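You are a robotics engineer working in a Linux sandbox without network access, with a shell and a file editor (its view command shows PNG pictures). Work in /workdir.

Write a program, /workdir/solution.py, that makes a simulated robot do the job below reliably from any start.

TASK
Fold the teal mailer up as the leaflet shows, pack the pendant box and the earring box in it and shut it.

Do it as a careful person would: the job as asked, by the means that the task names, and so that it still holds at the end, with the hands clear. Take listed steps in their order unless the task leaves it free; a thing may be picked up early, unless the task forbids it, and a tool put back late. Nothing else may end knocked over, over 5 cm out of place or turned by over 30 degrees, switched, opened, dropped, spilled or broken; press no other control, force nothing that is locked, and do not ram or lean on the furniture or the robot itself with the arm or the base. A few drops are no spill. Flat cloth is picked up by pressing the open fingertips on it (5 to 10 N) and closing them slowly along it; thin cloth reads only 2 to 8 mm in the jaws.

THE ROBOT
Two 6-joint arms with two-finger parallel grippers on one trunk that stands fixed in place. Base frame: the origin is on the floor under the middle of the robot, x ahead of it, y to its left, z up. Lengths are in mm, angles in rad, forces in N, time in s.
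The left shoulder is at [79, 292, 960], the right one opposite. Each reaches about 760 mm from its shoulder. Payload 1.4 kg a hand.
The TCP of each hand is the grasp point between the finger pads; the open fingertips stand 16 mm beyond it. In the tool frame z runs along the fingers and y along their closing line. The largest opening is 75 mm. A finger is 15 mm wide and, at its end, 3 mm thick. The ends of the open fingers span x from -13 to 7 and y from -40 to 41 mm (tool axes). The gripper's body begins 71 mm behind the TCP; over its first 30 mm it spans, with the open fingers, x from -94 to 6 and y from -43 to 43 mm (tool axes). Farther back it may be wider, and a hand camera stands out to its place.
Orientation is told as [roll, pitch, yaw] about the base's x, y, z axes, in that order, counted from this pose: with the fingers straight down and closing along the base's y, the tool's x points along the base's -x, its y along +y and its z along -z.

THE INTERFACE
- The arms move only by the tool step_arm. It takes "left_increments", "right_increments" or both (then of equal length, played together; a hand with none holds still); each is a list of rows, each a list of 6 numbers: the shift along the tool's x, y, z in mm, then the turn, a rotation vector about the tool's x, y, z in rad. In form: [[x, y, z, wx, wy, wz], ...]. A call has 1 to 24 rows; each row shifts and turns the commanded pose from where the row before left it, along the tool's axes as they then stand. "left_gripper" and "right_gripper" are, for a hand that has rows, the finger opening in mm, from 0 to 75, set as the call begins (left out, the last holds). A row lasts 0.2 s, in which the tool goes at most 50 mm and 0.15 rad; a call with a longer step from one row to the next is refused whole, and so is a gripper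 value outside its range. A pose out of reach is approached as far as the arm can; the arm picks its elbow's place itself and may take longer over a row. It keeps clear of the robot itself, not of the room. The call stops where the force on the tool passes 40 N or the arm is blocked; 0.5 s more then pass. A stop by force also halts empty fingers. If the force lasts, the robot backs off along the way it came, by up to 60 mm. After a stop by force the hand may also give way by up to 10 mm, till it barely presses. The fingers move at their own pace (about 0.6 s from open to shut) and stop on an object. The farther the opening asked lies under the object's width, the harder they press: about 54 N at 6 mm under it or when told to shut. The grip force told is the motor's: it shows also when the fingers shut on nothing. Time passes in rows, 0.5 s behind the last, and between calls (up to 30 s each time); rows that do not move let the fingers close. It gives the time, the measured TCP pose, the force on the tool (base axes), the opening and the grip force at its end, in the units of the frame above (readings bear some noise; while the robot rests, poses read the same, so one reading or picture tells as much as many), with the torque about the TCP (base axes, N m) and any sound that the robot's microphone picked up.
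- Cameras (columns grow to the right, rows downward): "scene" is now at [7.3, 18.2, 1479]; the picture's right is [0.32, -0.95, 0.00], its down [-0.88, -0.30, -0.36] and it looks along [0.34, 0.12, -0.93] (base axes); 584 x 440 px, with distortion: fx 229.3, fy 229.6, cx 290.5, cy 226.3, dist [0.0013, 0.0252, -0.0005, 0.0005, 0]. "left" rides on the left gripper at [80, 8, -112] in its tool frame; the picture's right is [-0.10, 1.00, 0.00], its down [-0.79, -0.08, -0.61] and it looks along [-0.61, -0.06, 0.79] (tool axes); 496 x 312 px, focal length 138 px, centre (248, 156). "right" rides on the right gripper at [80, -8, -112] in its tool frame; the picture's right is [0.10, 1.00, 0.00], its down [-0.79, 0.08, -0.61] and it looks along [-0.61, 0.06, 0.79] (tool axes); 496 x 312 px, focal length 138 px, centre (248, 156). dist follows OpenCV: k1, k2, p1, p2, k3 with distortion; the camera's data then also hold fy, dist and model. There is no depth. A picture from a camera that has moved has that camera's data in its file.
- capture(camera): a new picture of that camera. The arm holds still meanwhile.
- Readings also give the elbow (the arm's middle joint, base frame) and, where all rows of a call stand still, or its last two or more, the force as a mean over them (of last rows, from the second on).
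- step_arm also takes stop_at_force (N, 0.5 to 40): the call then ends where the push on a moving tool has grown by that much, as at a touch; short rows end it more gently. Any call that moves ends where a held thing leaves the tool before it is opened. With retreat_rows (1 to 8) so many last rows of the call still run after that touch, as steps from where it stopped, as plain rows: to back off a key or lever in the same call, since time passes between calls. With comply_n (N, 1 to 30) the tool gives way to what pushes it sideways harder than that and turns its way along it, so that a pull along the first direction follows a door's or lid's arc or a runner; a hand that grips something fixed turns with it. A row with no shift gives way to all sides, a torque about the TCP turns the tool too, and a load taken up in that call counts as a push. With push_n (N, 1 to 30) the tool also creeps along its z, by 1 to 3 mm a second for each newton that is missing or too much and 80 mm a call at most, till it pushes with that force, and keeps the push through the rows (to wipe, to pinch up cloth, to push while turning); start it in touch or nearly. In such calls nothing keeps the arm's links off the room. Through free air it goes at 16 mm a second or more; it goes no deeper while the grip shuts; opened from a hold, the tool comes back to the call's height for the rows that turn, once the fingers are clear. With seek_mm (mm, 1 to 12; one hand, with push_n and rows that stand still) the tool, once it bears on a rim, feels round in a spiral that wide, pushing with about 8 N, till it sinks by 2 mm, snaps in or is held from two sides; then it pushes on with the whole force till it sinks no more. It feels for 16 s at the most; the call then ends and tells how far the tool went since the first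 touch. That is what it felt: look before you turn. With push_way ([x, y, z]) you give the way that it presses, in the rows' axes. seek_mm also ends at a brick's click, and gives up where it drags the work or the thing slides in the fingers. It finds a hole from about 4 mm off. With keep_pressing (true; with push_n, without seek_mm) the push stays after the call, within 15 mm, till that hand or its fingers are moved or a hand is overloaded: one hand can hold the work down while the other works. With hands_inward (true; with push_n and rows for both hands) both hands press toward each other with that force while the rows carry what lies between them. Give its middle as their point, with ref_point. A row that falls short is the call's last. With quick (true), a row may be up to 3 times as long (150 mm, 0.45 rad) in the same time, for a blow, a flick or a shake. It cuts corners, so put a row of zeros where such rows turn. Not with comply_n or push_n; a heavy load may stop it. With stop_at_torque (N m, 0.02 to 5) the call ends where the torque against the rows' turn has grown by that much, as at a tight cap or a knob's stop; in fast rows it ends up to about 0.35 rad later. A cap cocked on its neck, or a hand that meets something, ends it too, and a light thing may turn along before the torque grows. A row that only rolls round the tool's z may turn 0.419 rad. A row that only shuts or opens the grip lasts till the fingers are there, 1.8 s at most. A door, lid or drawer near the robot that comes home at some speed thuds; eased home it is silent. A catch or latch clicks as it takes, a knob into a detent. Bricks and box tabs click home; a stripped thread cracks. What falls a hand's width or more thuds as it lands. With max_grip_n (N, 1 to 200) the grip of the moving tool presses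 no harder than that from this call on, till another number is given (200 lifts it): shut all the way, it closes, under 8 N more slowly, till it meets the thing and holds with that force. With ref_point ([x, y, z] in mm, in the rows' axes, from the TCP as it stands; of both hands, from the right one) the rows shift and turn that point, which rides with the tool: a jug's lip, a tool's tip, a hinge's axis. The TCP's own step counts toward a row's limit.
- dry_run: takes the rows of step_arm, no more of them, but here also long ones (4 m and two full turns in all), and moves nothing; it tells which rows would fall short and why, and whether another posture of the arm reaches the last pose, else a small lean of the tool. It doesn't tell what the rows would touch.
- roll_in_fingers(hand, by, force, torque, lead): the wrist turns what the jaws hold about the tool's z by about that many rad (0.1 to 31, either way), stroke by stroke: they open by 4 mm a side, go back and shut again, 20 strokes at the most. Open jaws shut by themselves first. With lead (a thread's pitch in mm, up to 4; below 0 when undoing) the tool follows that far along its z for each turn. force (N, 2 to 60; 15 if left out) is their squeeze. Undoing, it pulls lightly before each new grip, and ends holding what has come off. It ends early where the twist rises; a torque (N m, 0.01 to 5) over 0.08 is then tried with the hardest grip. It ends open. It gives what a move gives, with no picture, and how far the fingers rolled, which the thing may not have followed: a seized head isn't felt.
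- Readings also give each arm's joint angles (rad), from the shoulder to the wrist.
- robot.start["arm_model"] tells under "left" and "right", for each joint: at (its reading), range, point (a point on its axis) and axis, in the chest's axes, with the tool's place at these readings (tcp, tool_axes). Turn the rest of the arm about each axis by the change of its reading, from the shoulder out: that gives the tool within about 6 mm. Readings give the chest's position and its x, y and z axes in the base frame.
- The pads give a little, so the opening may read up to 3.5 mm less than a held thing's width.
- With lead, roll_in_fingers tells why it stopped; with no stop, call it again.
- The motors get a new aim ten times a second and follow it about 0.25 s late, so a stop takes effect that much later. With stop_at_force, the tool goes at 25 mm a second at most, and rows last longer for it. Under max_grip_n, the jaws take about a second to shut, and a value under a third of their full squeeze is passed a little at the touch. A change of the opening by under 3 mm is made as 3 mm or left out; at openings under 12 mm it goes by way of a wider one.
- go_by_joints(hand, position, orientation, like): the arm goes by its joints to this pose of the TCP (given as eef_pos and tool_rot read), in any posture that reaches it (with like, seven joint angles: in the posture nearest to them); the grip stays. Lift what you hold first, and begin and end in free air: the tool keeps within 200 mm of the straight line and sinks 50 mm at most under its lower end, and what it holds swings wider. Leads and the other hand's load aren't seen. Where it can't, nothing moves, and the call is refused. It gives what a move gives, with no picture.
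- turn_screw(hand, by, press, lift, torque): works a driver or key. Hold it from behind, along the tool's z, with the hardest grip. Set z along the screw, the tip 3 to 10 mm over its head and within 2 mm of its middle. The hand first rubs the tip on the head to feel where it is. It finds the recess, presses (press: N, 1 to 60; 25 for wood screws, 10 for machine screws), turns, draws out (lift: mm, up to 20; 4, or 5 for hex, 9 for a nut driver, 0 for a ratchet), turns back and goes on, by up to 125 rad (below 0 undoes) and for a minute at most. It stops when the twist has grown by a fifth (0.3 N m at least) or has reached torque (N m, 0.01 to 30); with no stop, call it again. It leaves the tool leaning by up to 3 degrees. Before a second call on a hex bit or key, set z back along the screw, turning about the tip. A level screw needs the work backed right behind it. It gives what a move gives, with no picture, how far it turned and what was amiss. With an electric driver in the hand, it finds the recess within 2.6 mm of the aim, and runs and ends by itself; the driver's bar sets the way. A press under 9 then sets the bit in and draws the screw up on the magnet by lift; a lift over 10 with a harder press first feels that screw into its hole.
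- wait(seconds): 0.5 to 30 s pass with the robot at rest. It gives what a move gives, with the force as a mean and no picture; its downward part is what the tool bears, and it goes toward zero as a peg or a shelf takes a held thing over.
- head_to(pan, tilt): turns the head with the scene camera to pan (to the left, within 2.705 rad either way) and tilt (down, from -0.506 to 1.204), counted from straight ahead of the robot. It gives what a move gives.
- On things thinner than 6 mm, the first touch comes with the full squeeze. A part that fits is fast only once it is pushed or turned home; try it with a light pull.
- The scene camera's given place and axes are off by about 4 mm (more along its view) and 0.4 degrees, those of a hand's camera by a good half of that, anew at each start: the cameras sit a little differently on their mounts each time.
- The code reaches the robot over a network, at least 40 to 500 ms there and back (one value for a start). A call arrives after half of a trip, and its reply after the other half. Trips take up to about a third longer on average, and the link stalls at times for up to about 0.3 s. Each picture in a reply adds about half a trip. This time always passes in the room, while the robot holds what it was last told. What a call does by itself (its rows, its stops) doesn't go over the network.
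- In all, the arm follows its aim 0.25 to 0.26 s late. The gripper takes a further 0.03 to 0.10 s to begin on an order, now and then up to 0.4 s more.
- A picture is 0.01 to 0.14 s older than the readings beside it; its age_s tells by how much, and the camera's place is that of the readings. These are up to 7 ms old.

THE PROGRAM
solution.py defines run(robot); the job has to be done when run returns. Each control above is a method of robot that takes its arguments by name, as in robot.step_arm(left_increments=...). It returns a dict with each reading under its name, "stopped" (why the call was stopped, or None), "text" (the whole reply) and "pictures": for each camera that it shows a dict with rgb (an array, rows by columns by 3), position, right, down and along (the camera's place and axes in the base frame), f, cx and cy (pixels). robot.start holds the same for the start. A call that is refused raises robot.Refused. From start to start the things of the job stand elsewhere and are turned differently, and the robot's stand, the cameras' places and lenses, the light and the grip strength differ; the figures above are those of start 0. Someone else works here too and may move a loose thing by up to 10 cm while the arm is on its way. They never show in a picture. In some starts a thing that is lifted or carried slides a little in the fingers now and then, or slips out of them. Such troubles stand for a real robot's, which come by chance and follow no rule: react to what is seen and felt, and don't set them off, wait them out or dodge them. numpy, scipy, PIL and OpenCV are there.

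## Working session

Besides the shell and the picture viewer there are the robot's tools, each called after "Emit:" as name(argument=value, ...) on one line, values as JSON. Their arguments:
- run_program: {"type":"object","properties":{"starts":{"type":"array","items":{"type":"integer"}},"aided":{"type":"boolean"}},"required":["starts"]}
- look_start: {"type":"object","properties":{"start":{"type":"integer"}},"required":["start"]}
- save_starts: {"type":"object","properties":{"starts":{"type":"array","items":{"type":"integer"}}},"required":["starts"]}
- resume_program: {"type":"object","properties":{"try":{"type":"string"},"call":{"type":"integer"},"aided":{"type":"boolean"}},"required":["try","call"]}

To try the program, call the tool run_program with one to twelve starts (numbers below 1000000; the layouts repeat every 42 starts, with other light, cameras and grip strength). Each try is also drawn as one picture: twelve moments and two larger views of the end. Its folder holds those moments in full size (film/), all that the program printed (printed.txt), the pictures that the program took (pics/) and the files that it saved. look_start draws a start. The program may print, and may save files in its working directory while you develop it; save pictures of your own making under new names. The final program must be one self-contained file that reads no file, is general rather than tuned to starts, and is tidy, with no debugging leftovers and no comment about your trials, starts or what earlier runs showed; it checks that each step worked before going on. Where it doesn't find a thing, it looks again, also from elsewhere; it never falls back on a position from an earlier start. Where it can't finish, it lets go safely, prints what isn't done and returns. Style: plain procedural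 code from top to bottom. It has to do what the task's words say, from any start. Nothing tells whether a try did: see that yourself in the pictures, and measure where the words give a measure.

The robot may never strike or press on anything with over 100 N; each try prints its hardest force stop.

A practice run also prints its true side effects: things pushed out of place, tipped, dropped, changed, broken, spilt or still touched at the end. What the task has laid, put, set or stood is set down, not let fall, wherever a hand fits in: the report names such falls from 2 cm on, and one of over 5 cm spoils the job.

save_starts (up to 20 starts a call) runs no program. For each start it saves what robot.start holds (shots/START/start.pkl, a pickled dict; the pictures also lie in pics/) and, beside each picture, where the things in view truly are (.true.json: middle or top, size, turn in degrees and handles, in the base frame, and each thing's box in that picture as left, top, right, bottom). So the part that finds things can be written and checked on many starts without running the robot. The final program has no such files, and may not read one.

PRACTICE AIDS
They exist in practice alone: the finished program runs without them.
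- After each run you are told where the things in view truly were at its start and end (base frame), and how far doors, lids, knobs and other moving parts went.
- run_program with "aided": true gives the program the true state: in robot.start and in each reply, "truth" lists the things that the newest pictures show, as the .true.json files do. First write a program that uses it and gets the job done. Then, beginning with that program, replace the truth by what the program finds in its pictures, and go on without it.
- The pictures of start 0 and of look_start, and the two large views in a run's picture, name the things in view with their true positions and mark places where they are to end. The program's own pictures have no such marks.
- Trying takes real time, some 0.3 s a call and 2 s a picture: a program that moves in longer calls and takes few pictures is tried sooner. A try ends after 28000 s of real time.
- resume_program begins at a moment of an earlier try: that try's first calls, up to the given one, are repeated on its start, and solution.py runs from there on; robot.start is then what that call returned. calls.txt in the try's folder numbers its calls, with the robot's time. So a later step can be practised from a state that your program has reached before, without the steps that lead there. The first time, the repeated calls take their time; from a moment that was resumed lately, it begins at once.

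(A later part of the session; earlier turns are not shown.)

```bash
cd /workdir && sed -n 381,740p ops.py
```

```text
def push_forces(job):
    """The forces along a push; a flap that is met at its edge is also pressed toward its crease at first."""
    frames = panel(job['panel'], shape(job['bends']))
    step = np.arange(len(frames))[:, None]
    return job['force'] * frames[:, :3, 2] * (step > 0) - job.get('snug', 0) * frames[:, :3, 0] * (step < 3)


def plan_push(hand, job, beside=None, seed=None):
    """The best way for the shut fingers to do a job: its mark, its figures and its path through the job's shapes."""
    shapes = np.vstack([shape({'tilt': 0}), shape(job['bends'])])
    low, high = np.sort(job['spots'], 0)

    def judge(figures):
        paths, flank = push_paths(job, figures)
        cost = 0.6 * np.maximum(flank.max(1) - job.get('flank', 6), 0) + 0.01 * np.abs(figures[:, 4:10]).sum(1)
        cost += 0.03 * np.abs(figures[:, 10:] - (low + high) / 2).sum(1)
        if 'under' in job:
            back = -paths[:, 1, :3, 2] @ mailer()[:3, :3]
            cost += 0.6 * np.maximum(np.degrees(np.arctan2(back[:, 2], back[:, :2] @ unit(job['entry'][:2]))) - job['under'], 0)
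            cost += 2 * np.maximum(lead(paths[:, 1], [0, 0, 1]) - 3.2, 0)
        return rate(hand, paths, 0, shapes, cost, beside, family(job['panel']))

    figures, mark = search([-270, -270, 0, 0, *[-40] * 3, *[-20] * 3, *low], [180, 180, 88, 1, *[40] * 3, *[20] * 3, *high], judge, 2500, 12, seed)
    return mark, figures, push_paths(job, figures[None])[0][0, 1:]


def push(hand, make_job, figures):
    """Bend creases with the shut fingers on a panel, and let them come back to rest."""
    path = push_paths(make_job(), figures[None])[0][0]
    approach(hand, np.vstack([shift(0, 0, max(TABLE + 15 - path[0, 2, 3], 0)) @ path[:1], path]), 0)
    look(by=[hand])
    job = make_job()
    entry, *path = push_paths(job, figures[None])[0][0]
    path, normals, forces = np.array(path), panel(job['panel'], shape(job['bends']))[:, :3, 2], push_forces(job)
    crease, bent = next(iter(job['bends'].items()))
    rest = max(set_after(min(bent[-1], 156)), angle(crease))
    debug('push', hand, described(path[0]), described(path[(len(path) - 1) // 2]), described(path[-1]))
    settle(hand, shift(0, 0, 3) @ entry)
    move(hand, [entry, path[0]], speed=7)
    entered = described(where(hand))
    held, weight = S['goal'][other(hand)]
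    for steps in np.array_split(np.arange(len(bent)), 2):
        braced = weight[:3] - forces[steps] * [0.8, 0.8, 0]
        drive({hand: aim_along(hand, path[steps], forces[steps]), other(hand): aim_along(other(hand), [held] * len(steps), braced)}, speed=10)
        entered += described(where(hand))
    for force in job.get('stamp', ()):
        move(hand, path[-1], force * normals[-1], speed=6, rest=3)
    debug('   got', entered, S['reply'][hand + '_force'])
    peek(hand, crease)
    pause(1)
    steps = np.arange(len(bent) - 2, max(np.searchsorted(bent, rest - 4) - 2, -1), -1)
    easing = job['force'] * normals[steps] * np.maximum(bent[steps, None] - rest, 0) / (bent[-1] - rest)
    drive({hand: aim_along(hand, path[steps], easing), other(hand): aim_along(other(hand), held, weight)}, speed=10)
    move(hand, shift(*(-6 * normals[steps[-1]])) @ path[steps[-1]] @ shift(0, 0, -15), speed=20)
    S['x'][SLOT[crease]] = rest
    look(crease)


def fork_paths(job, figures):
    """Paths on which the nearly shut fingers slip over a panel's edge, turn with it and come off again.
    Also gives how deep the panel sits between them."""
    frames = panel(job['panel'], shape(job['bends']))
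    way, first, last, out, along = figures.T[:, :, None]
    slant = first + (last - first) * np.linspace(0, 1, len(frames))
    local = shift(out, along) @ turn(2, slant) @ turn(1, -90) @ turn(2, 90 * np.sign(way))
    lines = BORDER[INDEX[job['panel']]]
    depth = (-(local[..., :2, 3] @ lines[:, :2].T + lines[:, 2]) / np.maximum(-local[..., :2, 2] @ lines[:, :2].T, 0.01)).min(-1)
    paths = frames @ local
    clear = paths @ shift(0, 0, -depth - 16)
    return np.concatenate([clear[:, :1], paths, clear[:, -1:]], 1), depth


def plan_fork(hand, job, beside=None, seed=None):
    shapes = shape(job['bends'])[[0, *range(len(job['bends'][job['panel']])), -1]]

    def judge(figures):
        paths, depth = fork_paths(job, figures)
        cost = 0.6 * np.maximum(np.abs(depth - 30).max(1) - 3, 0) + 0.03 * np.abs(figures[:, 1] - figures[:, 2]) + 0.02 * np.abs(figures[:, 1])
        return rate(hand, paths, 20, shapes, cost, beside, [job['panel']])

    figures, mark = search([-1, -100, -100, 20, -job['width']], [1, 100, 100, 32, job['width']], judge, 2500, 9, seed)
    return mark, figures, fork_paths(job, figures[None])[0][0, 1:-1]


def fork(hand, make_job, figures):
    """Bend a crease with its panel held loosely between the fingers."""
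    approach(hand, fork_paths(make_job(), figures[None])[0][0], 22)
    look(by=[hand])
    job = make_job()
    entry, *path, out = fork_paths(job, figures[None])[0][0]
    debug('fork', hand, figures, described(path[0]), described(path[-1]))
    settle(hand, entry)
    move(hand, path[0], speed=10)
    move(hand, path[0], grip=5)
    move(hand, path[1:-2], speed=10, rest=5)
    debug('   got', described(where(hand)), described(path[-3]), S['reply'][hand + '_force'], S['reply'][hand + '_width'], S['reply'][hand + '_grasp_force'])
    peek(hand, job['panel'])
    move(hand, path[-2:], speed=10)
    move(hand, path[-1], grip=22)
    move(hand, out, speed=12)
    S['x'][SLOT[job['panel']]] = job['bends'][job['panel']][-1]
    look(job['panel'])


def plan_fold(hand, job):
    """Work for this hand and a pin by the other that keep clear of each other."""
    def pinning(path):
        if job['pins'][0] in HOLDS:
            return HOLDS[job['pins'][0]][0](other(hand), shape(job['bends']), joints_for(hand, path))
        loads = ((inv(mailer()) @ path)[:, :3, 3], push_forces(job) @ mailer()[:3, :3]) if 'force' in job else None
        return max((plan_pin(other(hand), spots, shape(job['bends']), joints_for(hand, path), loads=loads) for spots in job['pins']), key=lambda plan: plan[0])

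    plan = job.get('how', PUSH)[0]
    mark, figures, path = plan(hand, job)
    held, place = pinning(path)
    if held < min(mark, 5):
        mark, figures, path = plan(hand, job, joints_for(other(hand), mailer() @ place), figures)
        held, place = pinning(path)
    debug('plan', hand, job['panel'], 'work %.0f pin %.0f' % (mark, held))
    return min(mark, held), place, figures


def fold(hand, make_job):
    """One hand pins the mailer, the other does the job."""
    helper, job, mark = other(hand), make_job(), 0
    plan, work = job.get('how', PUSH)
    if still_holds(helper, job['pins'], shape(job['bends'])):
        mark, figures, _ = plan(hand, job, S['q'][helper])
        debug('plan', hand, job['panel'], 'work %.0f, same pin' % mark)
    if mark < job.get('fair', 4):
        mark, place, figures = plan_fold(hand, job)
        if mark < -15:
            raise Trouble('the hands cannot fold the ' + job['panel'])
        let_go(hand)
        if job['pins'][0] in HOLDS:
            HOLDS[job['pins'][0]][1](helper, place)
        else:
            pin(helper, place, 14 if place[2, 3] > 30 else 20)
        figures = plan(hand, make_job(), S['q'][helper], figures)[1]
    work(hand, make_job, figures)


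PUSH, FORK = (plan_push, push), (plan_fork, fork)
HOLDS = {CLAMP: (plan_clamp, clamp), PROP: (plan_prop, prop)}


def run_to(crease, most, least=-30, count=8):
    return {crease: np.linspace(max(angle(crease), least), most, count), 'tilt': np.zeros(count)}


def riding(name, count=8):
    """The angles of a flap that rides on the fingers while they scoop under it."""
    return {name: np.linspace(max(angle(name), 42), max(angle(name), 30), count)}


def scoop_job(most=96):
    return dict(panel='lid', bends=run_to('back wall', most, 4) | riding('left lid wing'), spots=[(-98, 162), (-92, 176)], force=1.3,
                inward=(20, 0), soon=3.5, entry=(-52, 0, 0), under=33, pins=[((-20, -30), (74, 30))])


def back_job(most=156):
    return dict(panel='lid', bends=run_to('back wall', most), spots=[(-66, 120), (30, 132)], force=1.6, stamp=(8, 18), pins=[STRIP['right']])


def front_job(most=158):
    job = dict(panel='front wall', bends=run_to('front wall', most, count=10), force=2.2, stamp=(8, 18), pins=[((-60, 0), (60, 24))])
    if angle('front wall') > 45:
        return job | dict(spots=[(24, -99), (70, -95)], entry=(0, -12, -4))
    return job | dict(spots=[(24, -110), (60, -110)], inward=(0, 8), soon=2.5, flank=10, entry=(0, -17, 9), under=62, snug=1.3)


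def upright_job(wall):
    y = 1 if 'back' in wall else -1
    return dict(panel=wall, bends=run_to(wall, 94, count=4), spots=[(-75, 90 * y), (75, 96 * y)], force=1.0, pins=[STRIP['right']])


def across(side):
    """Where to pin the mailer for work on this side."""
    return [perch(other(side)) if rolled(other(side)) else ((35 * SIDE[side] - 35, -30), (35 * SIDE[side] + 35, 25))]


def wing_job(side, most=157):
    x, wing = -SIDE[side], side + ' lid wing'
    return dict(panel=wing, bends=run_to(wing, most) | {'lid': angle('lid') + np.array([0, 5, 6, 4, 1, -3, -6, -8])},
                spots=[(113 * x, 158), (118 * x, 174)], force=1.6, flank=2, pins=[CLAMP])


def there_and_back(crease, most, rest):
    return {crease: np.r_[np.linspace(angle(crease), most, 5), (most + rest) / 2, rest], 'tilt': np.zeros(7)}


def flatten_job(most=-34):
    return dict(how=FORK, panel='left lid wing', bends=there_and_back('left lid wing', most, -6), width=25, pins=[STRIP['right']] + across('left'))


def tuck_job(most=92):
    return dict(how=FORK, panel='tuck flap', bends=there_and_back('tuck flap', most, set_after(most - 6)), width=55, pins=[CLAMP])


def ear_job(name, most=156):
    x, y = -SIDE[name.split()[0]], 1 if 'back' in name else -1
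    return dict(panel=name, bends=run_to(name, most, count=9), spots=[(120 * x, 65 * y), (127 * x, 72 * y)], force=1.0, flank=1,
                pins=across(name.split()[0]))


def side_job(side):
    x, outer, most = -SIDE[side], side + ' outer wall', 91
    job = dict(panel=outer, force=2.0, pins=across(side))
    if angle(outer) > 30:
        return job | dict(bends=run_to(outer, most), spots=[(136 * x, -25), (144 * x, 25)])
    return job | dict(bends=run_to(outer, most, 5) | riding(side + ' inner wall'), spots=[(172 * x, -25), (177 * x, 25)], inward=(-32 * x, 0), entry=(62 * x, 0, 0), under=35)


# ---------------------------------------------------------------- rolling a side wall

# Step by step: the opening, the angles of outer wall, wall top and inner wall, and where the fingertip is on the inner wall.
BITE = np.array([[60, 0, 0, 0, 40, 16], [60, 0, 0, 0, 40, 5], [60, 75, 6, 28, 40, 5], [60, 90, 17, 42, 40, 4], [56, 90, 45, 42, 42, 3],
                 [53, 90, 70, 42, 46, 3], [48, 90, 94, 42, 51, 2], [37, 90, 96, 54, 52, 2], [26, 90, 92, 72, 53, 2], [10.5, 90, 82, 98, 52, 2]])


def bite_paths(job, figures):
    """The open fingers lay the inner wall over with one tip and come down astride the outer wall."""
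    x = -SIDE[job['panel'].split()[0]]
    way, ahead, y, swing, roll = figures.T[:, :, None]
    early = np.array([1, 1, 1, 1, 0.6, 0.3, 0, 0, 0, 0])
    R = mailer() @ turn(1, x * roll * early) @ turn(2, swing * early) @ turn(0, ahead) @ stance(90 * np.sign(way))
    tips = (panel(job['panel'], shape(job['bends'])) @ shift(BITE[:, 4], x * y, -BITE[:, 5]))[..., :3, 3]
    return pose(R, tips - R[..., :3, 1] * np.sign(way)[..., None] * x * BITE[:, :1] / 2)


def plan_bite(hand, job, beside=None, seed=None):
    shapes = shape(job['bends'])

    def judge(figures):
        paths = bite_paths(job, figures)
        cost = 0.1 * np.abs(figures[:, 1:] - [10, 0, 0, 38]).sum(1)
        return np.min([rate(hand, paths[:, part], BITE[part[1], 0], shapes[part], cost, beside, SIDE_WALLS) for part in ([0, 2, 3], [4, 5], [6, 7, 8])], 0)

    figures, mark = search([-1, -30, -22, -20, 25], [1, 45, 22, 20, 50], judge, 300, 7, seed)
    return mark, figures, bite_paths(job, figures[None])[0]


def bite(hand, make_job, figures):
    """Roll a side wall over the ears, till its tab sits in the slot."""
    approach(hand, bite_paths(make_job(), figures[None])[0], BITE[0, 0])
    look(by=[hand])
    job = make_job()
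    path, names = bite_paths(job, figures[None])[0], list(job['bends'])
    debug('bite', hand, figures)
    settle(hand, path[0])
    move(hand, path[1:4], speed=8)
    peek(hand, names[2])
    for T, opening in zip(path[4:-1], BITE[4:-1, 0]):
        move(hand, T, speed=8, grip=opening, max_grip_n=15)
    peek(hand, names[2])
    S['clicked'] = False
    for force in (22, 45):
        move(hand, path[-1], grip=0, max_grip_n=force, speed=3, rest=8)
        debug('squeezed', S['reply'][hand + '_width'], S['reply'][hand + '_grasp_force'], described(where(hand)), S['reply'][hand + '_force'])
        peek(hand, names[2])
        if S['reply'][hand + '_width'] < 10.5:
            break
    held = pose(path[-1], where(hand)[:3, 3])
    for roll in (7, -3, 9, -4, 9):
        move(hand, pose(mailer() @ turn(1, roll * SIDE[hand]) @ inv(mailer()) @ held, held[:3, 3]), [0, 0, -17], grip=0, max_grip_n=15, speed=3, rest=3)
        debug('seating', S['reply'][hand + '_width'], S['reply'][hand + '_grasp_force'], described(where(hand)), S['reply'][hand + '_force'])
        peek(hand, names[2])
        if S['clicked']:
            break
    move(hand, held, speed=6)
    move(hand, held, grip=34, max_grip_n=200)
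    move(hand, held @ shift(0, 0, -75), speed=12)
    S['x'][[SLOT[name] for name in names + ['front wall', 'back wall']]] = (90, 81, 99, 89, 89) if S['clicked'] else (51, 53, 55, 87, 87)
    look(*names[:0 if S['clicked'] else 3])


def bite_job(side):
    bends = {name: np.maximum(BITE[:, 1 + k], min(angle(name), 90)) for k, name in enumerate(family(side + ' outer wall'))}
    return dict(how=(plan_bite, bite), panel=side + ' inner wall', bends=bends, fair=-12,
                pins=[perch(other(side)) if rolled(other(side)) else STRIP[other(side)]])


# ---------------------------------------------------------------- shutting the lid

# Step by step: the angles of lid and tuck flap, then how far along and how far off the flap and the lid the two fingertips are.
SHUT = np.array([[0, 0, 36, 14, 140, 42], [0, 0, 36, 2, 132, 34], [13, 63, 36, 0, 112, 28], [17, 85, 36, 0, 92, 21], [24, 101, 35, 0, 73, 1],
                 [36, 115, 35, 0, 72, 0], [50, 121, 34, 0, 72, 0], [65, 116, 33, 0, 72, 0], [70, 108, 22, 9, 70, 0], [80, 99, 10, 13, 68, 0],
                 [91, 90, -4, 14, 66, 0]])


def shut_paths(job, figures):
    """The open fingers come down astride the crease of the tuck flap: one bends the flap in, the other presses the lid.
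    Also gives the openings."""
    way, pitch, late, x, roll = figures.T[:, :, None]
    early = np.clip((7 - np.arange(len(SHUT))) / 3, 0, 1)
    front, rear = ((inv(mailer()) @ panel(name, shape(job['bends'])) @ shift(SHUT[:, k], 0, -CARD - SHUT[:, k + 1]))[:, :3, 3]
                   for k, name in ((2, 'tuck flap'), (4, 'lid')))
    opening = np.linalg.norm(rear - front, axis=1)
    roll = np.degrees(np.arcsin((rear - front)[:, 2] / opening)) + roll * (np.arange(len(SHUT)) < 4)
    R = turn(0, roll) @ turn(1, late + (pitch - late) * early) @ stance(90 + 90 * np.sign(way))
    middle = front + R[..., :3, 1] * -np.sign(way)[..., None] * opening[:, None] / 2 + x[..., None] * [1, 0, 0]
    middle[..., 2] += 6 * np.abs(R[..., 2, 0])
    return mailer() @ pose(R, middle), opening


def plan_shut(hand, job, beside=None, seed=None):
    shapes = shape(job['bends'])

    def judge(figures):
        (paths, opening), cost = shut_paths(job, figures), 0.05 * np.abs(figures[:, 1:] - [0, 0, 0, 4]).sum(1)
        return np.min([rate(hand, paths[:, part], opening[part[0]], shapes[part], cost, beside, ['lid', 'tuck flap', 'front wall'])
                       for part in ([0, 1, 2, 3], [4, 5, 6, 7], [8, 9, 10])], 0)

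    figures, mark = search([-1, -50, -50, -30, 0], [1, 50, 50, 30, 20], judge, 300, 6, seed)
    return mark, figures, shut_paths(job, figures[None])[0][0]


def shut(hand, make_job, figures):
    """Lead the tuck flap in behind the front wall and press the lid home."""
    approach(hand, shut_paths(make_job(), figures[None])[0][0], 62)
    look(by=[hand])
    job = make_job()
    (path,), openings = shut_paths(job, figures[None])
    debug('shut', hand, figures)
    settle(hand, path[0])
    along = -panel('lid', shape(job['bends']))[:, :3, 0]
    for T, row, opening, way, bend, press in zip(path[1:], SHUT[1:], openings[1:], along[1:], [0, 1.5, 2.5, 2.7, 2.7, 2.7, 2.2, 0, 0, 0], [0, 0, 0, 0, 1, 1, 1, 3, 4, 7]):
        force = bend * way - [0, 0, press]
        drive({hand: aim_along(hand, T, force), other(hand): aim_along(other(hand), S['goal'][other(hand)][0], force * [-0.7, -0.7, 0])}, speed=6, **{hand + '_gripper': float(opening)})
        S['opening'][hand] = opening
        debug('shutting', row[:2], S['reply'][hand + '_width'], described(where(hand)), described(T), S['reply'][hand + '_force'], described(where(other(hand))))
        peek(hand, 'tuck flap')
    move(hand, shift(0, 0, 30) @ path[-1], speed=8)
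    S['x'][[SLOT['lid'], SLOT['tuck flap']]] = 90
    look('lid')


def shut_job():
    bends = {name: np.r_[np.maximum(SHUT[:7, k], angle(name)), SHUT[7:, k]] for k, name in enumerate(('lid', 'tuck flap'))}
    return dict(how=(plan_shut, shut), panel='tuck flap', bends=bends, pins=[PROP])


def survey():
    """Find the flat blank, and learn from it where the hands and their cameras truly are."""
    views = [prepare(name, S['robot'].start['pictures'][name]) for name in ('left', 'right', 'scene')]
    S['x'] = locate(views, S['x'], np.array([260, 300, 180]))
    S['x'] = fit(views, S['x'], S['P'] + np.diag(WANDER ** 2))[0]
    seen = {hand: [] for hand in HANDS}
    for k, spot in enumerate((60, 0, 90)):
        for hand in HANDS:
            seen[hand].append(overlook(hand, apply(mailer(), [-SIDE[hand] * spot, 30 * SIDE[hand], 0]), 170 - 35 * k, seen[hand]))
        views = pictures()
        for view in views[:2] if k == 0 else ():
            part, S['x'][part], S['P'][np.ix_(part, part)], weight = seat_camera(view)
            debug('seat', S['x'][part], weight)
        estimate(views, ())
        report(())
```

```bash
cd /workdir && cat pack.py dev.py x1.py x2.py x3.py fake.py off.py logv.py embed.py
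```

```text
from ops import *


# ---------------------------------------------------------------- packing

ITEMS = {'pendant box': np.array([37.5, 26, 10]), 'earring box': np.array([24, 24, 9])}
PLACES = {'pendant box': 32, 'earring box': 43}  # how far from the tray's middle each is set down


def grips(name, figures):
    """Poses of the fingertips in an item's frame, as they come down and once they have shut."""
    half = ITEMS[name]
    quarter, skew, pitch, roll, along = figures[:, :5].T
    quarter = 90 * np.floor(quarter) if half[0] == half[1] else 180 * np.floor(quarter / 2)
    height = 5 + 6 * np.abs(np.sin(np.radians(pitch))) + half[1] * np.abs(np.sin(np.radians(roll)))
    middle = turn(2, quarter) @ shift(along * (half[0] - 10), 0, height - half[2])
    return middle @ turn(2, skew) @ turn(0, roll) @ turn(1, pitch) @ DOWN, middle @ turn(1, pitch) @ DOWN


def rate_grip(hand, name, figures, frame=None):
    T = (S['things'][name][0] if frame is None else frame) @ grips(name, figures)[0]
    cost = np.abs(figures[:, 1:5]) @ [0.1, 0.03, 0.7, 1.5]
    return rate(hand, np.stack([shift(0, 0, 20) @ T @ shift(0, 0, -35), T], 1), 75, None, cost)


def plan_grip(hand, name):
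    figures, mark = search([0, -24, -50, -10, -1], [3.99, 24, 50, 10, 1], lambda figures: rate_grip(hand, name, figures), 1000, 6)
    return mark, hand, figures


def lowering(T):
    """The way of the fingertips down to where they set an item down."""
    return np.stack([shift(0, 0, 15) @ T @ shift(0, 0, -75), T @ shift(0, 0, -35), T], -3)


def plan_put(hand, name, held, sides):
    """Where to set an item down that is held so: on one of these sides of the tray, or with none, on the table.
    Gives the mark and the item's pose in the mailer's frame."""
    half, quarter = ITEMS[name], np.degrees(np.arctan2(-held[0, 1], held[1, 1]))

    def frames(figures):
        a, b, c = figures.T
        if not sides:
            return shift(a, b, TABLE + half[2]) @ turn(2, c)
        side = np.where(a > 0, sides[0], sides[-1])
        return mailer() @ shift(side * PLACES[name], 0, 2 * CARD + half[2] + half[0] * np.abs(np.sin(np.radians(b)))) @ turn(1, b) @ turn(2, 180 * (c > 0) - quarter)

    def judge(figures):
        F = frames(figures)
        if sides:
            return rate(hand, lowering(F @ held), 2 * half[1] - 10, None, 0.25 * np.abs(figures[:, 1]) - 2 * (figures[:, 0] > 0))
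        middle = F[:, :3, 3]
        free = np.min([inland(middle), card_distance(panels(shape()), middle).min(0) - 40, plate_distance(middle + [0, 0, 100]) - 60]
                      + [box_distance(middle, *thing) for key, thing in S['things'].items() if key != name], 0)
        cost = np.maximum(65 - free, 0) + 0.05 * np.abs(np.linalg.norm(middle[:, :2] - [60, 300 * SIDE[hand]], axis=1) - 450)
        return rate(hand, lowering(F @ held), 2 * half[1], None, cost + 0.01 * np.linalg.norm(middle - S['things'][name][0][:3, 3], axis=1))

    low, high = ([-1, -13, -1], [1, 13, 1]) if sides else ([220, -500, -180], [650, 400, 180])
    figures, mark = search(low, high, judge, 100 if sides else 3000, 3 if sides else 6)
    return mark, inv(mailer()) @ frames(figures[None])[0]


def pick(name, hand, figures):
    """Take an item by two opposite sides and lift it."""
    half = ITEMS[name]
    touch, held = (T[0] for T in grips(name, figures[None]))
    T = S['things'][name][0] @ touch
    approach(hand, np.array([shift(0, 0, 20) @ T @ shift(0, 0, -35), T]), 75)
    spot(name, [hand])
    frame = S['things'][name][0]
    if np.linalg.norm((frame @ touch - T)[:3, 3]) > 18:
        raise Trouble('the %s has been moved' % name)
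    T = frame @ touch
    settle(hand, shift(0, 0, 12) @ T @ shift(0, 0, -18))
    move(hand, T, speed=8)
    move(hand, T, grip=0, max_grip_n=30, rest=6)
    debug('pick', name, (where(hand) - T)[:3, 3], S['reply'][hand + '_force'], S['reply'][hand + '_width'], S['reply'][hand + '_grasp_force'])
    S['opening'][hand] = 2 * half[1]
    del S['things'][name]
    spots = [(x, y, 0) for x in np.linspace(-1, 1, 4) * (half[0] - 8) for y in np.linspace(-1, 1, 3) * (half[1] - 8)]
    S['load'][hand] = np.c_[apply(inv(held), spots), np.full(len(spots), 11)]
    move(hand, [shift(0, 0, 15) @ T, shift(0, 0, 30) @ T @ shift(0, 0, -25)], speed=10)
    return held


def put(name, hand, held, place):
    """Set the held item down at this pose in the mailer's frame."""
    def check():
        if abs(S['reply'][hand + '_width'] - S['opening'][hand] + 1) > 6:
            raise Trouble('the %s is not between the fingers' % name)

    check()
    T = mailer() @ place @ held
    approach(hand, lowering(T), None)
    check()
    look(by=[hand])
    above, near, T = lowering(mailer() @ place @ held)
    settle(hand, above)
    move(hand, [near, T, T], [[0, 0, 0], [0, 0, 0], [0, 0, -1.5]], speed=9)
    debug('put', name, (where(hand) - T)[:3, 3], S['reply'][hand + '_force'], S['reply'][hand + '_width'])
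    move(hand, T, grip=S['opening'][hand] + 7, max_grip_n=200, rest=2)
    del S['load'][hand]
    move(hand, [near, above], speed=12)
    S['things'][name] = pose(turn(2, np.degrees(np.arctan2(*(mailer() @ place)[1::-1, 0]))), (mailer() @ place)[:3, 3]), ITEMS[name]
    spot(name, [hand])


def plan_drag(hand, name):
    """How to draw an item nearer with the shut fingers on its top, such that it stays on what it lies on."""
    frame, half = S['things'].pop(name)
    shoulder = np.array([60, 300 * SIDE[hand]])
    steps = RANDOM.uniform(-150, 150, (2000, 2))
    run = shift(*np.moveaxis(np.linspace(0 * steps, steps, 6, axis=1), 2, 0)) @ frame
    corners = apply(run, [(x * half[0], y * half[1], 0) for x in (-1, 0, 1) for y in (-1, 0, 1)])
    cost = np.maximum(np.linalg.norm(run[:, -1, :2, 3] - shoulder, axis=1), 520) + 0.1 * np.linalg.norm(steps, axis=1)
    for thing, (place, size) in S['things'].items():
        if thing == 'board' and frame[2, 3] > place[2, 3] + half[2]:
            cost += 20 * np.maximum(np.abs(apply(inv(place), run[:, -1, :3, 3])[:, :2]) - size[:2] + 22, 0).sum(1)
        else:
            cost += 20 * np.maximum(8 - box_distance(corners, place, size).min((1, 2)), 0)
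    run = run[cost.argmin(), [0, 2, 5]]

    def paths(figures):
        R = stance(*figures[:, :3].T)
        touch = pose(R, apply(frame, np.c_[figures[:, 3:], half[2] + lead(R, [0, 0, -1])]))
        return np.concatenate([shift(0, 0, 20) @ touch[:, None] @ shift(0, 0, -20), run @ inv(frame) @ touch[:, None]], 1)

    def judge(figures):
        return rate(hand, paths(figures), 0, None, 0.05 * figures[:, 2] + 0.1 * np.abs(figures[:, 3:]).sum(1))

    figures, mark = search([-270, -270, 0, *(14 - half[:2])], [90, 90, 70, *(half[:2] - 14)], judge, 1500, 8)
    S['things'][name] = frame, half
    return mark, hand, inv(frame) @ paths(figures[None])[0]


def drag(name, hand, path, weight=5):
    approach(hand, S['things'][name][0] @ path, 0)
    spot(name, [hand])
    frame, half = S['things'][name]
    above, *path = frame @ path
    way = unit((path[-1] - path[0])[:3, 3])
    settle(hand, shift(0, 0, 6) @ path[0])
    move(hand, [path[0]] * 2, [[0, 0, 0], [0, 0, -weight]], speed=6)
    debug('drag', name, where(hand)[:3, 3], path[0][:3, 3], S['reply'][hand + '_force'])
    move(hand, path, [weight * (0.4 * way - [0, 0, 1])] * 3, speed=8)
    debug('   got', where(hand)[:3, 3], path[-1][:3, 3], S['reply'][hand + '_force'])
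    move(hand, path[-1], speed=8)
    move(hand, shift(0, 0, 25) @ path[-1] @ shift(0, 0, -25), speed=15)
    S['things'][name] = path[-1] @ inv(path[0]) @ frame, half
    spot(name, [hand])


def spot(name, by):
    pictures((*by, 'scene'))
    debug('truth', {n: (t['centre'], t['yaw'], t['tilt']) for n, t in S['fresh'].items() if 'box' in n or 'board' in n}, S['things'][name][0][:3, 3])
    if name in S['fresh'] and not FAKE: t = S['fresh'][name]; S['things'][name] = shift(*t['centre']) @ turn(2, t['yaw']), ITEMS[name]
    S['fresh'] = {}


def overview():
    views = []
    for yaw in (-40, 30):
        for hand in HANDS:
            travel(hand, pose(stance(yaw * SIDE[hand]), [320, 280 * SIDE[hand], 1040]), 75)
        views += pictures()
    return views
from pack import *
import sys, pickle, os, time
np.set_printoptions(precision=1, suppress=True, linewidth=200)
FAKE = os.environ.get('FAKE')
def debug(*a): print('%6.1f' % S['reply']['clock'], *[round(x, 1) if isinstance(x, float) else x for x in a])
def described(T):
    T = inv(mailer()) @ T; u = -T[:3, 2]; lean = np.degrees(np.arccos(np.clip(u[2], -1, 1))); to = np.degrees(np.arctan2(u[1], u[0]))
    R = turn(2, to) @ turn(1, -lean) @ turn(2, -to) @ T
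    return '(%.0f %.0f %.0f|y%.0f l%.0f>%.0f)' % (*T[:3, 3], np.degrees(np.arctan2(-R[1, 0], -R[0, 0])), lean, to)
def short(n): return ''.join(w[0] for w in n.split())
def changes():
    "what has truly changed since it was last told"
    out = []
    for n in NAMES[1:]:
        t = S['true'].get('teal mailer ' + n)
        if t and abs(t['now'] - S['told'].get(n, 0)) >= 1.5: S['told'][n] = t['now']; out.append('%s %.0f' % (short(n), t['now']))
    m = S['true'].get('teal mailer')
    if m:
        p = np.array([*m['centre'], m['yaw'], m['tilt']])
        if np.abs(p - S['told'].get('at', 0)).max() >= 2: S['told']['at'] = p; out.append('at %d,%d,%d,%d t%d' % tuple(p))
    return ' '.join(out)
def report(loose):
    if FAKE or not S['true']: return
    bad = ['%s %.0f(%.0f)' % (short(n), angle(n), S['fresh']['teal mailer ' + n]['now']) for n in NAMES[1:] if 'teal mailer ' + n in S['fresh'] and abs(angle(n) - S['fresh']['teal mailer ' + n]['now']) > 4]
    m = S['true'].get('teal mailer'); c = changes()
    d = S['x'][:3] - [*m['centre'][:2], m['yaw']] if m else S['x'][:3] * 0
    moved = np.abs(d - S.get('offset', 99)).max() > 2.5
    if moved: S['offset'] = d
    if bad or c or moved or S['matched'].sum() < .65 * S['seen'].sum(): debug('  look %d/%d' % (S['matched'].sum(), S['seen'].sum()), c, 'off %s' % d if moved else '', 'WRONG ' + ' '.join(bad) if bad else '')
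    S['log'].append(dict(tag='estimate', loose=loose, x=S['x'].copy(), P=S['P'].copy()))
    for n in NAMES[1:] if S.get('cheat') else ():
        t = S['fresh'].get('teal mailer ' + n)
        if t and abs(angle(n) - t['now']) > 6: S['x'][SLOT[n]] = t['now']
    S['fresh'] = {}
def true_things():
    T = S['true']
    for n, key in (('order board', 'board'), ('mailer leaflet', 'leaflet'), ('pendant box', 'pendant box'), ('earring box', 'earring box')):
        if n in T: S['things'][key] = shift(*T[n]['centre']) @ turn(2, T[n]['yaw']), np.array(T[n]['size']) / 2
    if 'mailer leaflet' in T:
        t = T['mailer leaflet']
        S['things']['leaflet'] = shift(*t['centre']) @ turn(2, t['yaw']) @ turn(0, 54) @ shift(0, 0, -58), np.array([210, 164, 60.])
    if 'order board' not in T and 'pendant box' in T and 'earring box' in T and 'board' not in S['things']:
        a, b = np.array(T['pendant box']['centre']), np.array(T['earring box']['centre'])
        S['things']['board'] = shift(*(a + b)[:2] / 2, 746) @ turn(2, np.degrees(np.arctan2(*(a - b)[1::-1]))), np.array([100, 60, 6.])
def peek(hand, name, tell=True):
    if FAKE: S['true'].setdefault('teal mailer ' + name, {'now': 0})
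    if FAKE or not S['true']: return
    S['fresh'] = {}; S['robot'].capture(camera=hand)
    if 'teal mailer ' + name not in S['fresh']: S['robot'].capture(camera='scene')
    if 'teal mailer ' + name not in S['fresh']: S['robot'].capture(camera=other(hand))
    c = tell and changes()
    if c: print('         peek', c)
    S['fresh'] = {}
class Counted:
    def __init__(s, r): s.r = r
    def __getattr__(s, k):
        v = getattr(s.r, k)
        if k in ('start', 'Refused'): return v
        def call(**a):
            S['calls'] += 1
            r = v(**a)
            if FAKE: return r
            with open('texts.txt', 'a') as f: print('##', S['calls'], k, {n: len(x) if 'increm' in n else x for n, x in a.items()}, '\n' + r['text'], file=f)
            for l in r['text'].split('\n'):
                if any(w in l.lower() for w in ('click', 'sound', 'thud')): debug('SOUND', l)
            if k == 'capture':
                new = {t['name']: t for t in r.get('truth') or []}; S['true'].update(new); S['fresh'].update(new)
                S['log'].append(dict(tag='pic', cam=a['camera'], pic=r['pictures'][a['camera']], truth=r.get('truth'), q=dict(S['q']), x=S['x'].copy(), seat=dict(S['seat']), r={k: v for k, v in S['reply'].items() if k != 'pictures'}))
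            return r
        return call
if FAKE:
    def look(*loose, by=None): pass
    def survey():
        m = S['true']['teal mailer']; S['x'][:3] = *m['centre'][:2], m['yaw']
def begin(robot):
    if not FAKE: sys.stdout = open('out.txt', 'w', buffering=1)
    S.update(robot=Counted(robot), calls=0, x=np.r_[380, 70, -45, np.zeros(SIZE - 3)], P=np.diag(DOUBT ** 2), things={}, load={}, hold={}, lost=set(), seat={}, edge=np.array([.707, .707, 270 * .707]), log=[], told={}, fresh={})
    S['true'] = {t['name']: t for t in robot.start.get('truth') or []}
    note(robot.start)
    S['aim'] = dict(S['q']); S['sent'] = dict(S['q']); S['trail'] = {h: np.zeros(6) for h in HANDS}; S['bias'] = {h: np.zeros(6) for h in HANDS}; S['goal'] = {h: (where(h), np.zeros(6)) for h in HANDS}
    S['opening'] = {h: float(round(S['reply'][h + '_width'])) for h in HANDS}
    true_things()
def checkpoint(name=''):
    "the state, to be embedded for resume_program"
    state = {k: v for k, v in S.items() if k not in ('robot', 'log')}
    state['reply'] = {k: v for k, v in S['reply'].items() if k not in ('pictures', 'truth')}
    if not FAKE: pickle.dump(state, open('state_%d.pkl' % S['calls'], 'wb'))
    debug('==', S['calls'], name)
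def marked(f):
    def g(*a, **k):
        checkpoint(f.__name__ + ' ' + ' '.join(x for x in a if isinstance(x, str)))
        return f(*a, **k)
    return g
fold, lift, slide = map(marked, (fold, lift, slide))
def resume(robot):
    import base64
    if not FAKE: sys.stdout = open('out.txt', 'w', buffering=1)
    S.update(pickle.loads(base64.b64decode(STATE)), robot=Counted(robot), log=[]); S.setdefault('load', {})
    if FAKE:
        robot.G = globals(); robot.T = {h: forward(h, S['sent'][h]) for h in HANDS}; robot.w = dict(S['opening']); note(robot.reply())
    elif 'left_eef_pos' in robot.start: note(robot.start)
def run(robot):
    t = time.time()
    try: job(robot)
    except Exception:
        import traceback; traceback.print_exc(file=sys.stdout)
    checkpoint()
    debug('END real %d cpu %d' % (time.time() - t, time.process_time()))
    if not FAKE: pickle.dump(S['log'], open('log.pkl', 'wb'))
from dev import *
def place(target):
    tried = target + RANDOM.normal(0, 1, (400, 3)) * [25, 40, 6]
    tried[0] = target
    free = card_room(shape({'x': tried[:, 0], 'y': tried[:, 1], 'yaw': tried[:, 2]}))
    return tried[np.argmax(np.minimum(free, 20) - 0.2 * np.linalg.norm((tried - target) * [2, 1, 5], axis=1))]
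def keep(target):
    target = place(np.array(target))
    for _ in range(2):
        if np.linalg.norm((S['x'][:3] - target) * [1, .5, 3]) > 22: slide(target)
def until(name, least, hands, make_job, tries=3):
    for _ in range(tries):
        if angle(name) >= least: return
        keep((400, 45, -71))
        fold(hands, make_job)
def job(robot):
    begin(robot); S['cheat'] = True
    survey()
    for n in ('right inner wall', 'left inner wall', 'left lid wing', 'front wall'):
        keep((395, 45, -69)); lift(n, 13)
    until('front wall', 82, ['right'], front_job)
    until('back wall', 35, ['left'], scoop_job, 2)
    until('back wall', 82, ['left'], back_job, 2)
    for n in ('left back ear', 'left front ear', 'right back ear', 'right front ear'): until(n, 78, n.split()[:1], lambda: ear_job(n), 2)
    until('left outer wall', 40, ['left'], lambda: side_job('left'), 2)
    for n in ('back wall', 'front wall'): fold(['left'], lambda: upright_job(n))
    bite('left')
from dev import *
def job(robot):
    resume(robot); S['cheat'] = True
    fold('right', shut_job)
    for h in HANDS: park(h)
    look()
    robot.wait(seconds=10); look()
from dev import *
def job(robot):
    begin(robot)
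    keep = S['things']; S['things'] = {}
    overview()
    S['things'] = keep
    survey()
    for h in HANDS: park(h)
    S['edge'][2] = .707 * (S['x'][0] + S['x'][1]) - 110
    if S['things']['board'][0][0, 3] < 510: S['edge'] = np.array([1, 0, 230.])
    names = sorted(ITEMS, key=lambda n: np.linalg.norm(S['things'][n][0][:2, 3] - [60, -300]))
    for n in names:
        mark, hand, f = plan_grip('right', n)
        debug('grip', n, mark, f)
        if mark < 3:
            mark, hand, path = plan_drag('right', n)
            debug('drag', n, mark, (path[-1] - path[1])[:3, 3])
            drag(n, hand, path)
            mark, hand, f = plan_grip('right', n)
            debug('grip', n, mark, f)
        if mark > -8:
            mark, place = plan_put(hand, n, grips(n, f[None])[1][0], ())
            if mark < -7: mark, place = plan_put(hand, n, grips(n, f[None])[1][0], (1 if n == names[1] else -1,))
            if mark < -20: continue
            debug('place', mark, (mailer() @ place)[:3, 3])
            put(n, hand, pick(n, hand, f), place)
    park('right'); spot(n, ['right'])
"ideal dummy robot: runs solution.py offline"
import sys,runpy,os,json,time
import util
from kin import *
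class Fake:
    class Refused(Exception): pass
    def __init__(s,n):
        s.start=util.start(n);s.start['truth']=list(util.truth(n).values())
        s.T={h:reading(s.start,h) for h in HANDS};s.n=0;s.t=0;s.w={h:75 for h in HANDS}
    def reply(s):
        r=dict(stopped=None,text='heard: click',clock=s.t)
        for h in HANDS:
            T=s.T[h]
            G=s.G['S']
            if np.any(G['goal'][h][1]) if 'goal' in G else False: T=forward(h,s.G['joints_for'](h,G['goal'][h][0]))
            elif 'aim' in G: T=forward(h,G['aim'][h])
            r[h+'_eef_pos']=T[:3,3]*1;r[h+'_tool_rot']=Rotation.from_matrix((T@DOWN)[:3,:3]).as_euler('xyz');r[h+'_force']=[0,0,0];r[h+'_width']=max(2.6,s.w[h],G['opening'][h] if G.get('load',{}).get(h) is not None else 0);r[h+'_grasp_force']=0;r[h+'_ft_torque']=[0,0,0]
        return r
    def step_arm(s,**k):
        s.n+=1;s.t+=.7
        for i in range(max(len(k.get(h+'_increments',[])) for h in HANDS)):
            s.t+=.2
            for h in HANDS:
                if h+'_increments' in k:
                    r=k[h+'_increments'][i];s.T[h]=s.T[h]@twist(r);s.w[h]=k.get(h+'_gripper',s.w[h])
                    assert np.linalg.norm(r[:3])<50 and np.linalg.norm(r[3:])<.15,r
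        return s.reply()
    def go_by_joints(s,**k): return s.reply()
    def wait(s,**k): return s.reply()
    def capture(s,camera): return dict(pictures=s.start['pictures'],truth=s.start['truth'])
f=Fake(int(sys.argv[1]));os.chdir('/workdir/tmp');os.environ['FAKE']='1'
f.G={};exec(compile(open('/workdir/solution.py').read(),'solution.py','exec'),f.G);t=time.time();f.G['run'](f);print('calls',f.n,'cpu',round(time.time()-t))
"offline planning: from off import *; load(run, name) or fresh(start)"
import os; os.environ['FAKE']='1'
import ops, dev, pickle, glob, builtins, util
from dev import *
import motion, model, vision, pack
def load(run,name):
    S.update(pickle.load(open(glob.glob('/workdir/runs/%03d*/state_%s.pkl'%(run,name))[0],'rb'))); S['reply']={'clock':0,'text':''}
def fresh(n=15,things=True):
    class R: start=util.start(n)
    R.start['truth']=list(util.truth(n).values()); begin(R); m=S['true']['teal mailer']; S['x'][:3]=*m['centre'][:2],m['yaw']
    if not things: S['things']={}; S['edge']=np.array([1,0,0.])
for m in (ops,motion,vision,pack): m.debug=lambda *a: None; m.described=described
def seta(**k):
    for n,v in k.items():
        n={short(m):m for m in NAMES[1:]}.get(n,n); S['x'][SLOT[n]]=v
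def why(hand,path,shapes,opening=0,touching=.3):
    q=joints_for(hand,path); c,r,b=body(hand,q,opening); slack=np.maximum(0,16-.3*b)*touching-r
    d=card_distance(panels(np.atleast_2d(shapes)),c)+slack
    k=np.unravel_index(d.argmin(),d.shape)
    lim=np.minimum(q-LOW,HIGH-q); j=np.unravel_index(lim.argmin(),lim.shape)
    return 'table %.0f card %.0f(%s step %d ball %d h%.0f) plate %.0f joint%d %.0f(step %d) '%((c[...,2]-TABLE+slack).min(),d.min(),short(NAMES[k[1]]),k[0],k[2],b[k[2]],(plate_distance(c)-r-12)[...,4:].min(),j[1],lim.min(),j[0])+' '.join('%s %.0f'%(n,(box_distance(c,*t)+slack).min()) for n,t in S['things'].items() if n in('board','leaflet'))
"views from a run's log"
from off import *
def load_views(run):
    L=pickle.load(open('/workdir/runs/%s/log.pkl'%run,'rb'))
    out=[]; est=[e for e in L if e['tag']=='estimate']
    S.update(load={},seat={},things={},hold={})
    true={}
    for e in L:
        if e['tag']=='pic': true.update({t['name']:t for t in e['truth'] or [] if t['name'] not in true})
    return L,est,true
def view_of(e,x):
    S['x']=x.copy(); S['q']=dict(e['q']); S['seat']=dict(e['seat']); S['reply']=e['r']
    v=prepare(e['cam'],e['pic']); v['truth']={t['name']:t for t in e['truth'] or []}; return v
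"embed.py RUN name -> state.py"
import sys,base64,glob,pickle
r=glob.glob('/workdir/runs/%s*'%sys.argv[1].zfill(3))[0]
b=open('%s/state_%s.pkl'%(r,sys.argv[2]),'rb').read()
open('/workdir/state.py','w').write('STATE = %r\n'%base64.b64encode(b))
print(r.split('/')[-1],'call',pickle.loads(b)['calls'])
```

```bash
cd /workdir && cat tmp/o1.py util.py mont.py; ls runs | tail -14; ls runs/078_start39 runs/078_start39/pics | head -40; cat shots/39/pics/000_scene.true.json | head -c 1500
```

```text
import sys; sys.path.insert(0,'/workdir')
from logv import *
ims=[]
for n in (39,1,20,37,4,3,29,22,33,34,2,13):
    L,est,true=load_views('078_start%d'%n)
    x=est[2]['x'].copy(); x[PLAY]=0
    pics=[e for e in L if e['tag']=='pic'][:6]
    V=[view_of(e,x) for e in pics]
    g=np.mgrid[1200:-100:-4.,900:-800:-4.]; P=np.stack([g[0],g[1],g[0]*0+740],-1)
    acc=[];ws=[]
    for v in V:
        if v['name']=='scene': continue
        cam=camera_of(v); px=project(v,cam,P); w=sample(v['open'],px)/np.linalg.norm(P-cam[:3,3],axis=-1)**8
        acc.append(sample(v['colour'],px)*w[...,None]); ws.append(w)
    im=(sum(acc)/(sum(ws)[...,None]+1e-40)).astype(np.uint8)[...,::-1].copy()
    for X in range(0,1200,200): cv2.line(im,(0,(1200-X)//4),(425,(1200-X)//4),(255,255,255) if X else (0,255,255),1) if X in (0,400,800) else 0
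    for Y in (-400,0,400): cv2.line(im,((900-Y)//4,0),((900-Y)//4,325),(255,255,255),1)
    cv2.putText(im,str(n),(3,16),0,.6,(0,255,255),2)
    ims.append(im)
    t=true.get('mailer leaflet'); b=true.get('order board'); print(n,t and (t['centre'],t['yaw'],t['size']),b and (b['centre'],b['yaw']), [k for k in true if 'teal' not in k and 'box' not in k and k not in('mailer leaflet','order board')])
cv2.imwrite('/workdir/tmp/a.png',np.vstack([np.hstack(ims[k:k+4]) for k in (0,4,8)]))
import json,pickle,cv2,numpy as np
def truth(s):
    T={}
    for c in ['scene','left','right']:
        for t in json.load(open(f'/workdir/shots/{s}/pics/000_{c}.true.json'))['things']: T[t['name']]=t
    return T
def start(s): return pickle.load(open(f'/workdir/shots/{s}/start.pkl','rb'))
def mpose(T):
    m=T['teal mailer']; c=np.array(m['centre'])
    if 'teal mailer tuck flap' in T:
        v=np.array(T['teal mailer tuck flap']['centre'])-c; a=np.arctan2(v[1],v[0])-np.pi/2
    else: a=np.radians(m['yaw'])
    return c,a
def Rz(a): return np.array([[np.cos(a),-np.sin(a),0],[np.sin(a),np.cos(a),0],[0,0,1]])
def proj(p,P):
    d=np.asarray(P,float)-p['position']
    x=d@np.asarray(p['right']);y=d@np.asarray(p['down']);z=d@np.asarray(p['along'])
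    x=x/z;y=y/z
    if 'dist' in p:
        k1,k2,p1,p2,k3=p['dist'][:5]; r=x*x+y*y; g=1+k1*r+k2*r*r+k3*r**3
        x,y=x*g+2*p1*x*y+p2*(r+2*x*x),y*g+p1*(r+2*y*y)+2*p2*x*y
    return np.stack([p['cx']+p['f']*x,p['cy']+p.get('fy',p['f'])*y],-1)
def rect(p,c,a,x0,x1,y0,y1,sc,z=742.5):
    X,Y=np.meshgrid(np.arange(x0,x1,1/sc),np.arange(y1,y0,-1/sc))
    P=np.stack([X,Y,X*0],-1)@Rz(a).T+[c[0],c[1],z]
    uv=proj(p,P).astype(np.float32)
    return cv2.remap(p['rgb'],uv[...,0],uv[...,1],cv2.INTER_CUBIC)
import sys,cv2,numpy as np,glob
def mont(files,out,cols=3,sc=1.0,gamma=1.0):
    ims=[]
    for f in files:
        i=cv2.imread(f)
        i=(255*(i/255.)**gamma).astype(np.uint8)
        i=cv2.resize(i,None,fx=sc,fy=sc,interpolation=cv2.INTER_CUBIC if sc>1 else cv2.INTER_AREA)
        cv2.putText(i,f.split('/')[-1][:-4],(3,14),0,.5,(0,255,255),1); ims.append(i)
    H=max(i.shape[0] for i in ims);W=max(i.shape[1] for i in ims)
    rows=(len(ims)+cols-1)//cols
    M=np.zeros((rows*H,cols*W,3),np.uint8)
    for k,i in enumerate(ims): M[k//cols*H:k//cols*H+i.shape[0],k%cols*W:k%cols*W+i.shape[1]]=i
    cv2.imwrite(out,M)
if __name__=='__main__':
    mont(sys.argv[4:],'/workdir/tmp/a.png',int(sys.argv[1]),float(sys.argv[2]),float(sys.argv[3]))
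076_start57
077_start57
078_start1
078_start13
078_start2
078_start20
078_start22
078_start29
078_start3
078_start33
078_start34
078_start37
078_start39
078_start4
runs/078_start39:
calls.txt
film
film.png
log.pkl
out.txt
pics
printed.txt
solution.py
state_85.pkl
texts.txt

runs/078_start39/pics:
000_left.json
000_left.png
000_right.json
000_right.png
000_scene.json
000_scene.png
004_left.json
004_left.png
005_right.json
005_right.png
006_scene.json
006_scene.png
010_left.json
010_left.png
011_right.json
011_right.png
012_scene.json
012_scene.png
016_left.json
016_left.png
017_right.json
017_right.png
018_scene.json
018_scene.png
024_left.json
024_left.png
025_right.json
{"time_s": 0.0, "things": [{"name": "teal mailer", "centre": [416.0, 74.0, 741.0], "size": [186.0, 103.0, 3.0], "yaw": -62.0, "tilt": 0, "foot_top_z": [740.0, 743.0], "box": [244, 206, 307, 288]}, {"name": "pendant box", "centre": [714.0, -33.0, 762.0], "size": [75.0, 52.0, 20.0], "yaw": 119.0, "tilt": 0, "foot_top_z": [752.0, 772.0], "box": [378, 293, 414, 333]}, {"name": "teal mailer inside", "top": [420.0, 76.0, 743.0], "size": [142.0, 76.0], "yaw": -62.0}, {"name": "earring box", "centre": [634.0, -73.0, 761.0], "size": [48.0, 48.0, 18.0], "yaw": 119.0, "tilt": 0, "foot_top_z": [752.0, 770.0], "box": [342, 309, 371, 337]}, {"name": "teal mailer left front ear", "centre": [291.0, 134.0, 741.0], "handles": [[286.0, 150.0, 741.0]], "moves": "turns", "axis": [0.88, 0.48, 0.0], "pivot": [300.0, 113.0, 741.0], "now": -0.0, "shut_open": [90.0, 0.0], "box": [218, 202, 243, 224]}, {"name": "teal mailer left wall top", "centre": [340.0, 214.0, 741.0], "moves": "turns", "axis": [0.88, 0.48, 0.0], "pivot": [342.0, 211.0, 741.0], "now": -0.0, "shut_open": [90.0, 0.0], "box": [238, 182, 276, 193]}, {"name": "teal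 mailer left outer wall", "centre": [357.0, 184.0, 741.0], "moves": "turns", "axis": [0.88, 0.48, 0.0], "pivot": [372.0, 156.0, 741.0], "now": -0.0, "shut_open": [90.0, 0.0], "box": [237, 184, 284, 216]}, {"name": "teal mailer left inner wall", "centre": [324.0, 244.0, 741.0], "handles": [[313.0, 265.0, 741.0]], "moves": "turns", "axis": [0.88, 0.48, 0.0], "pivot": [339.0, 217.
```

```bash
cd /workdir && python3 mont.py 3 1.0 1.0 runs/078_start39/pics/00[456]*.png runs/078_start39/pics/01[012]*.png runs/078_start2/pics/00[456]*.png
```

```text
(no output)
```

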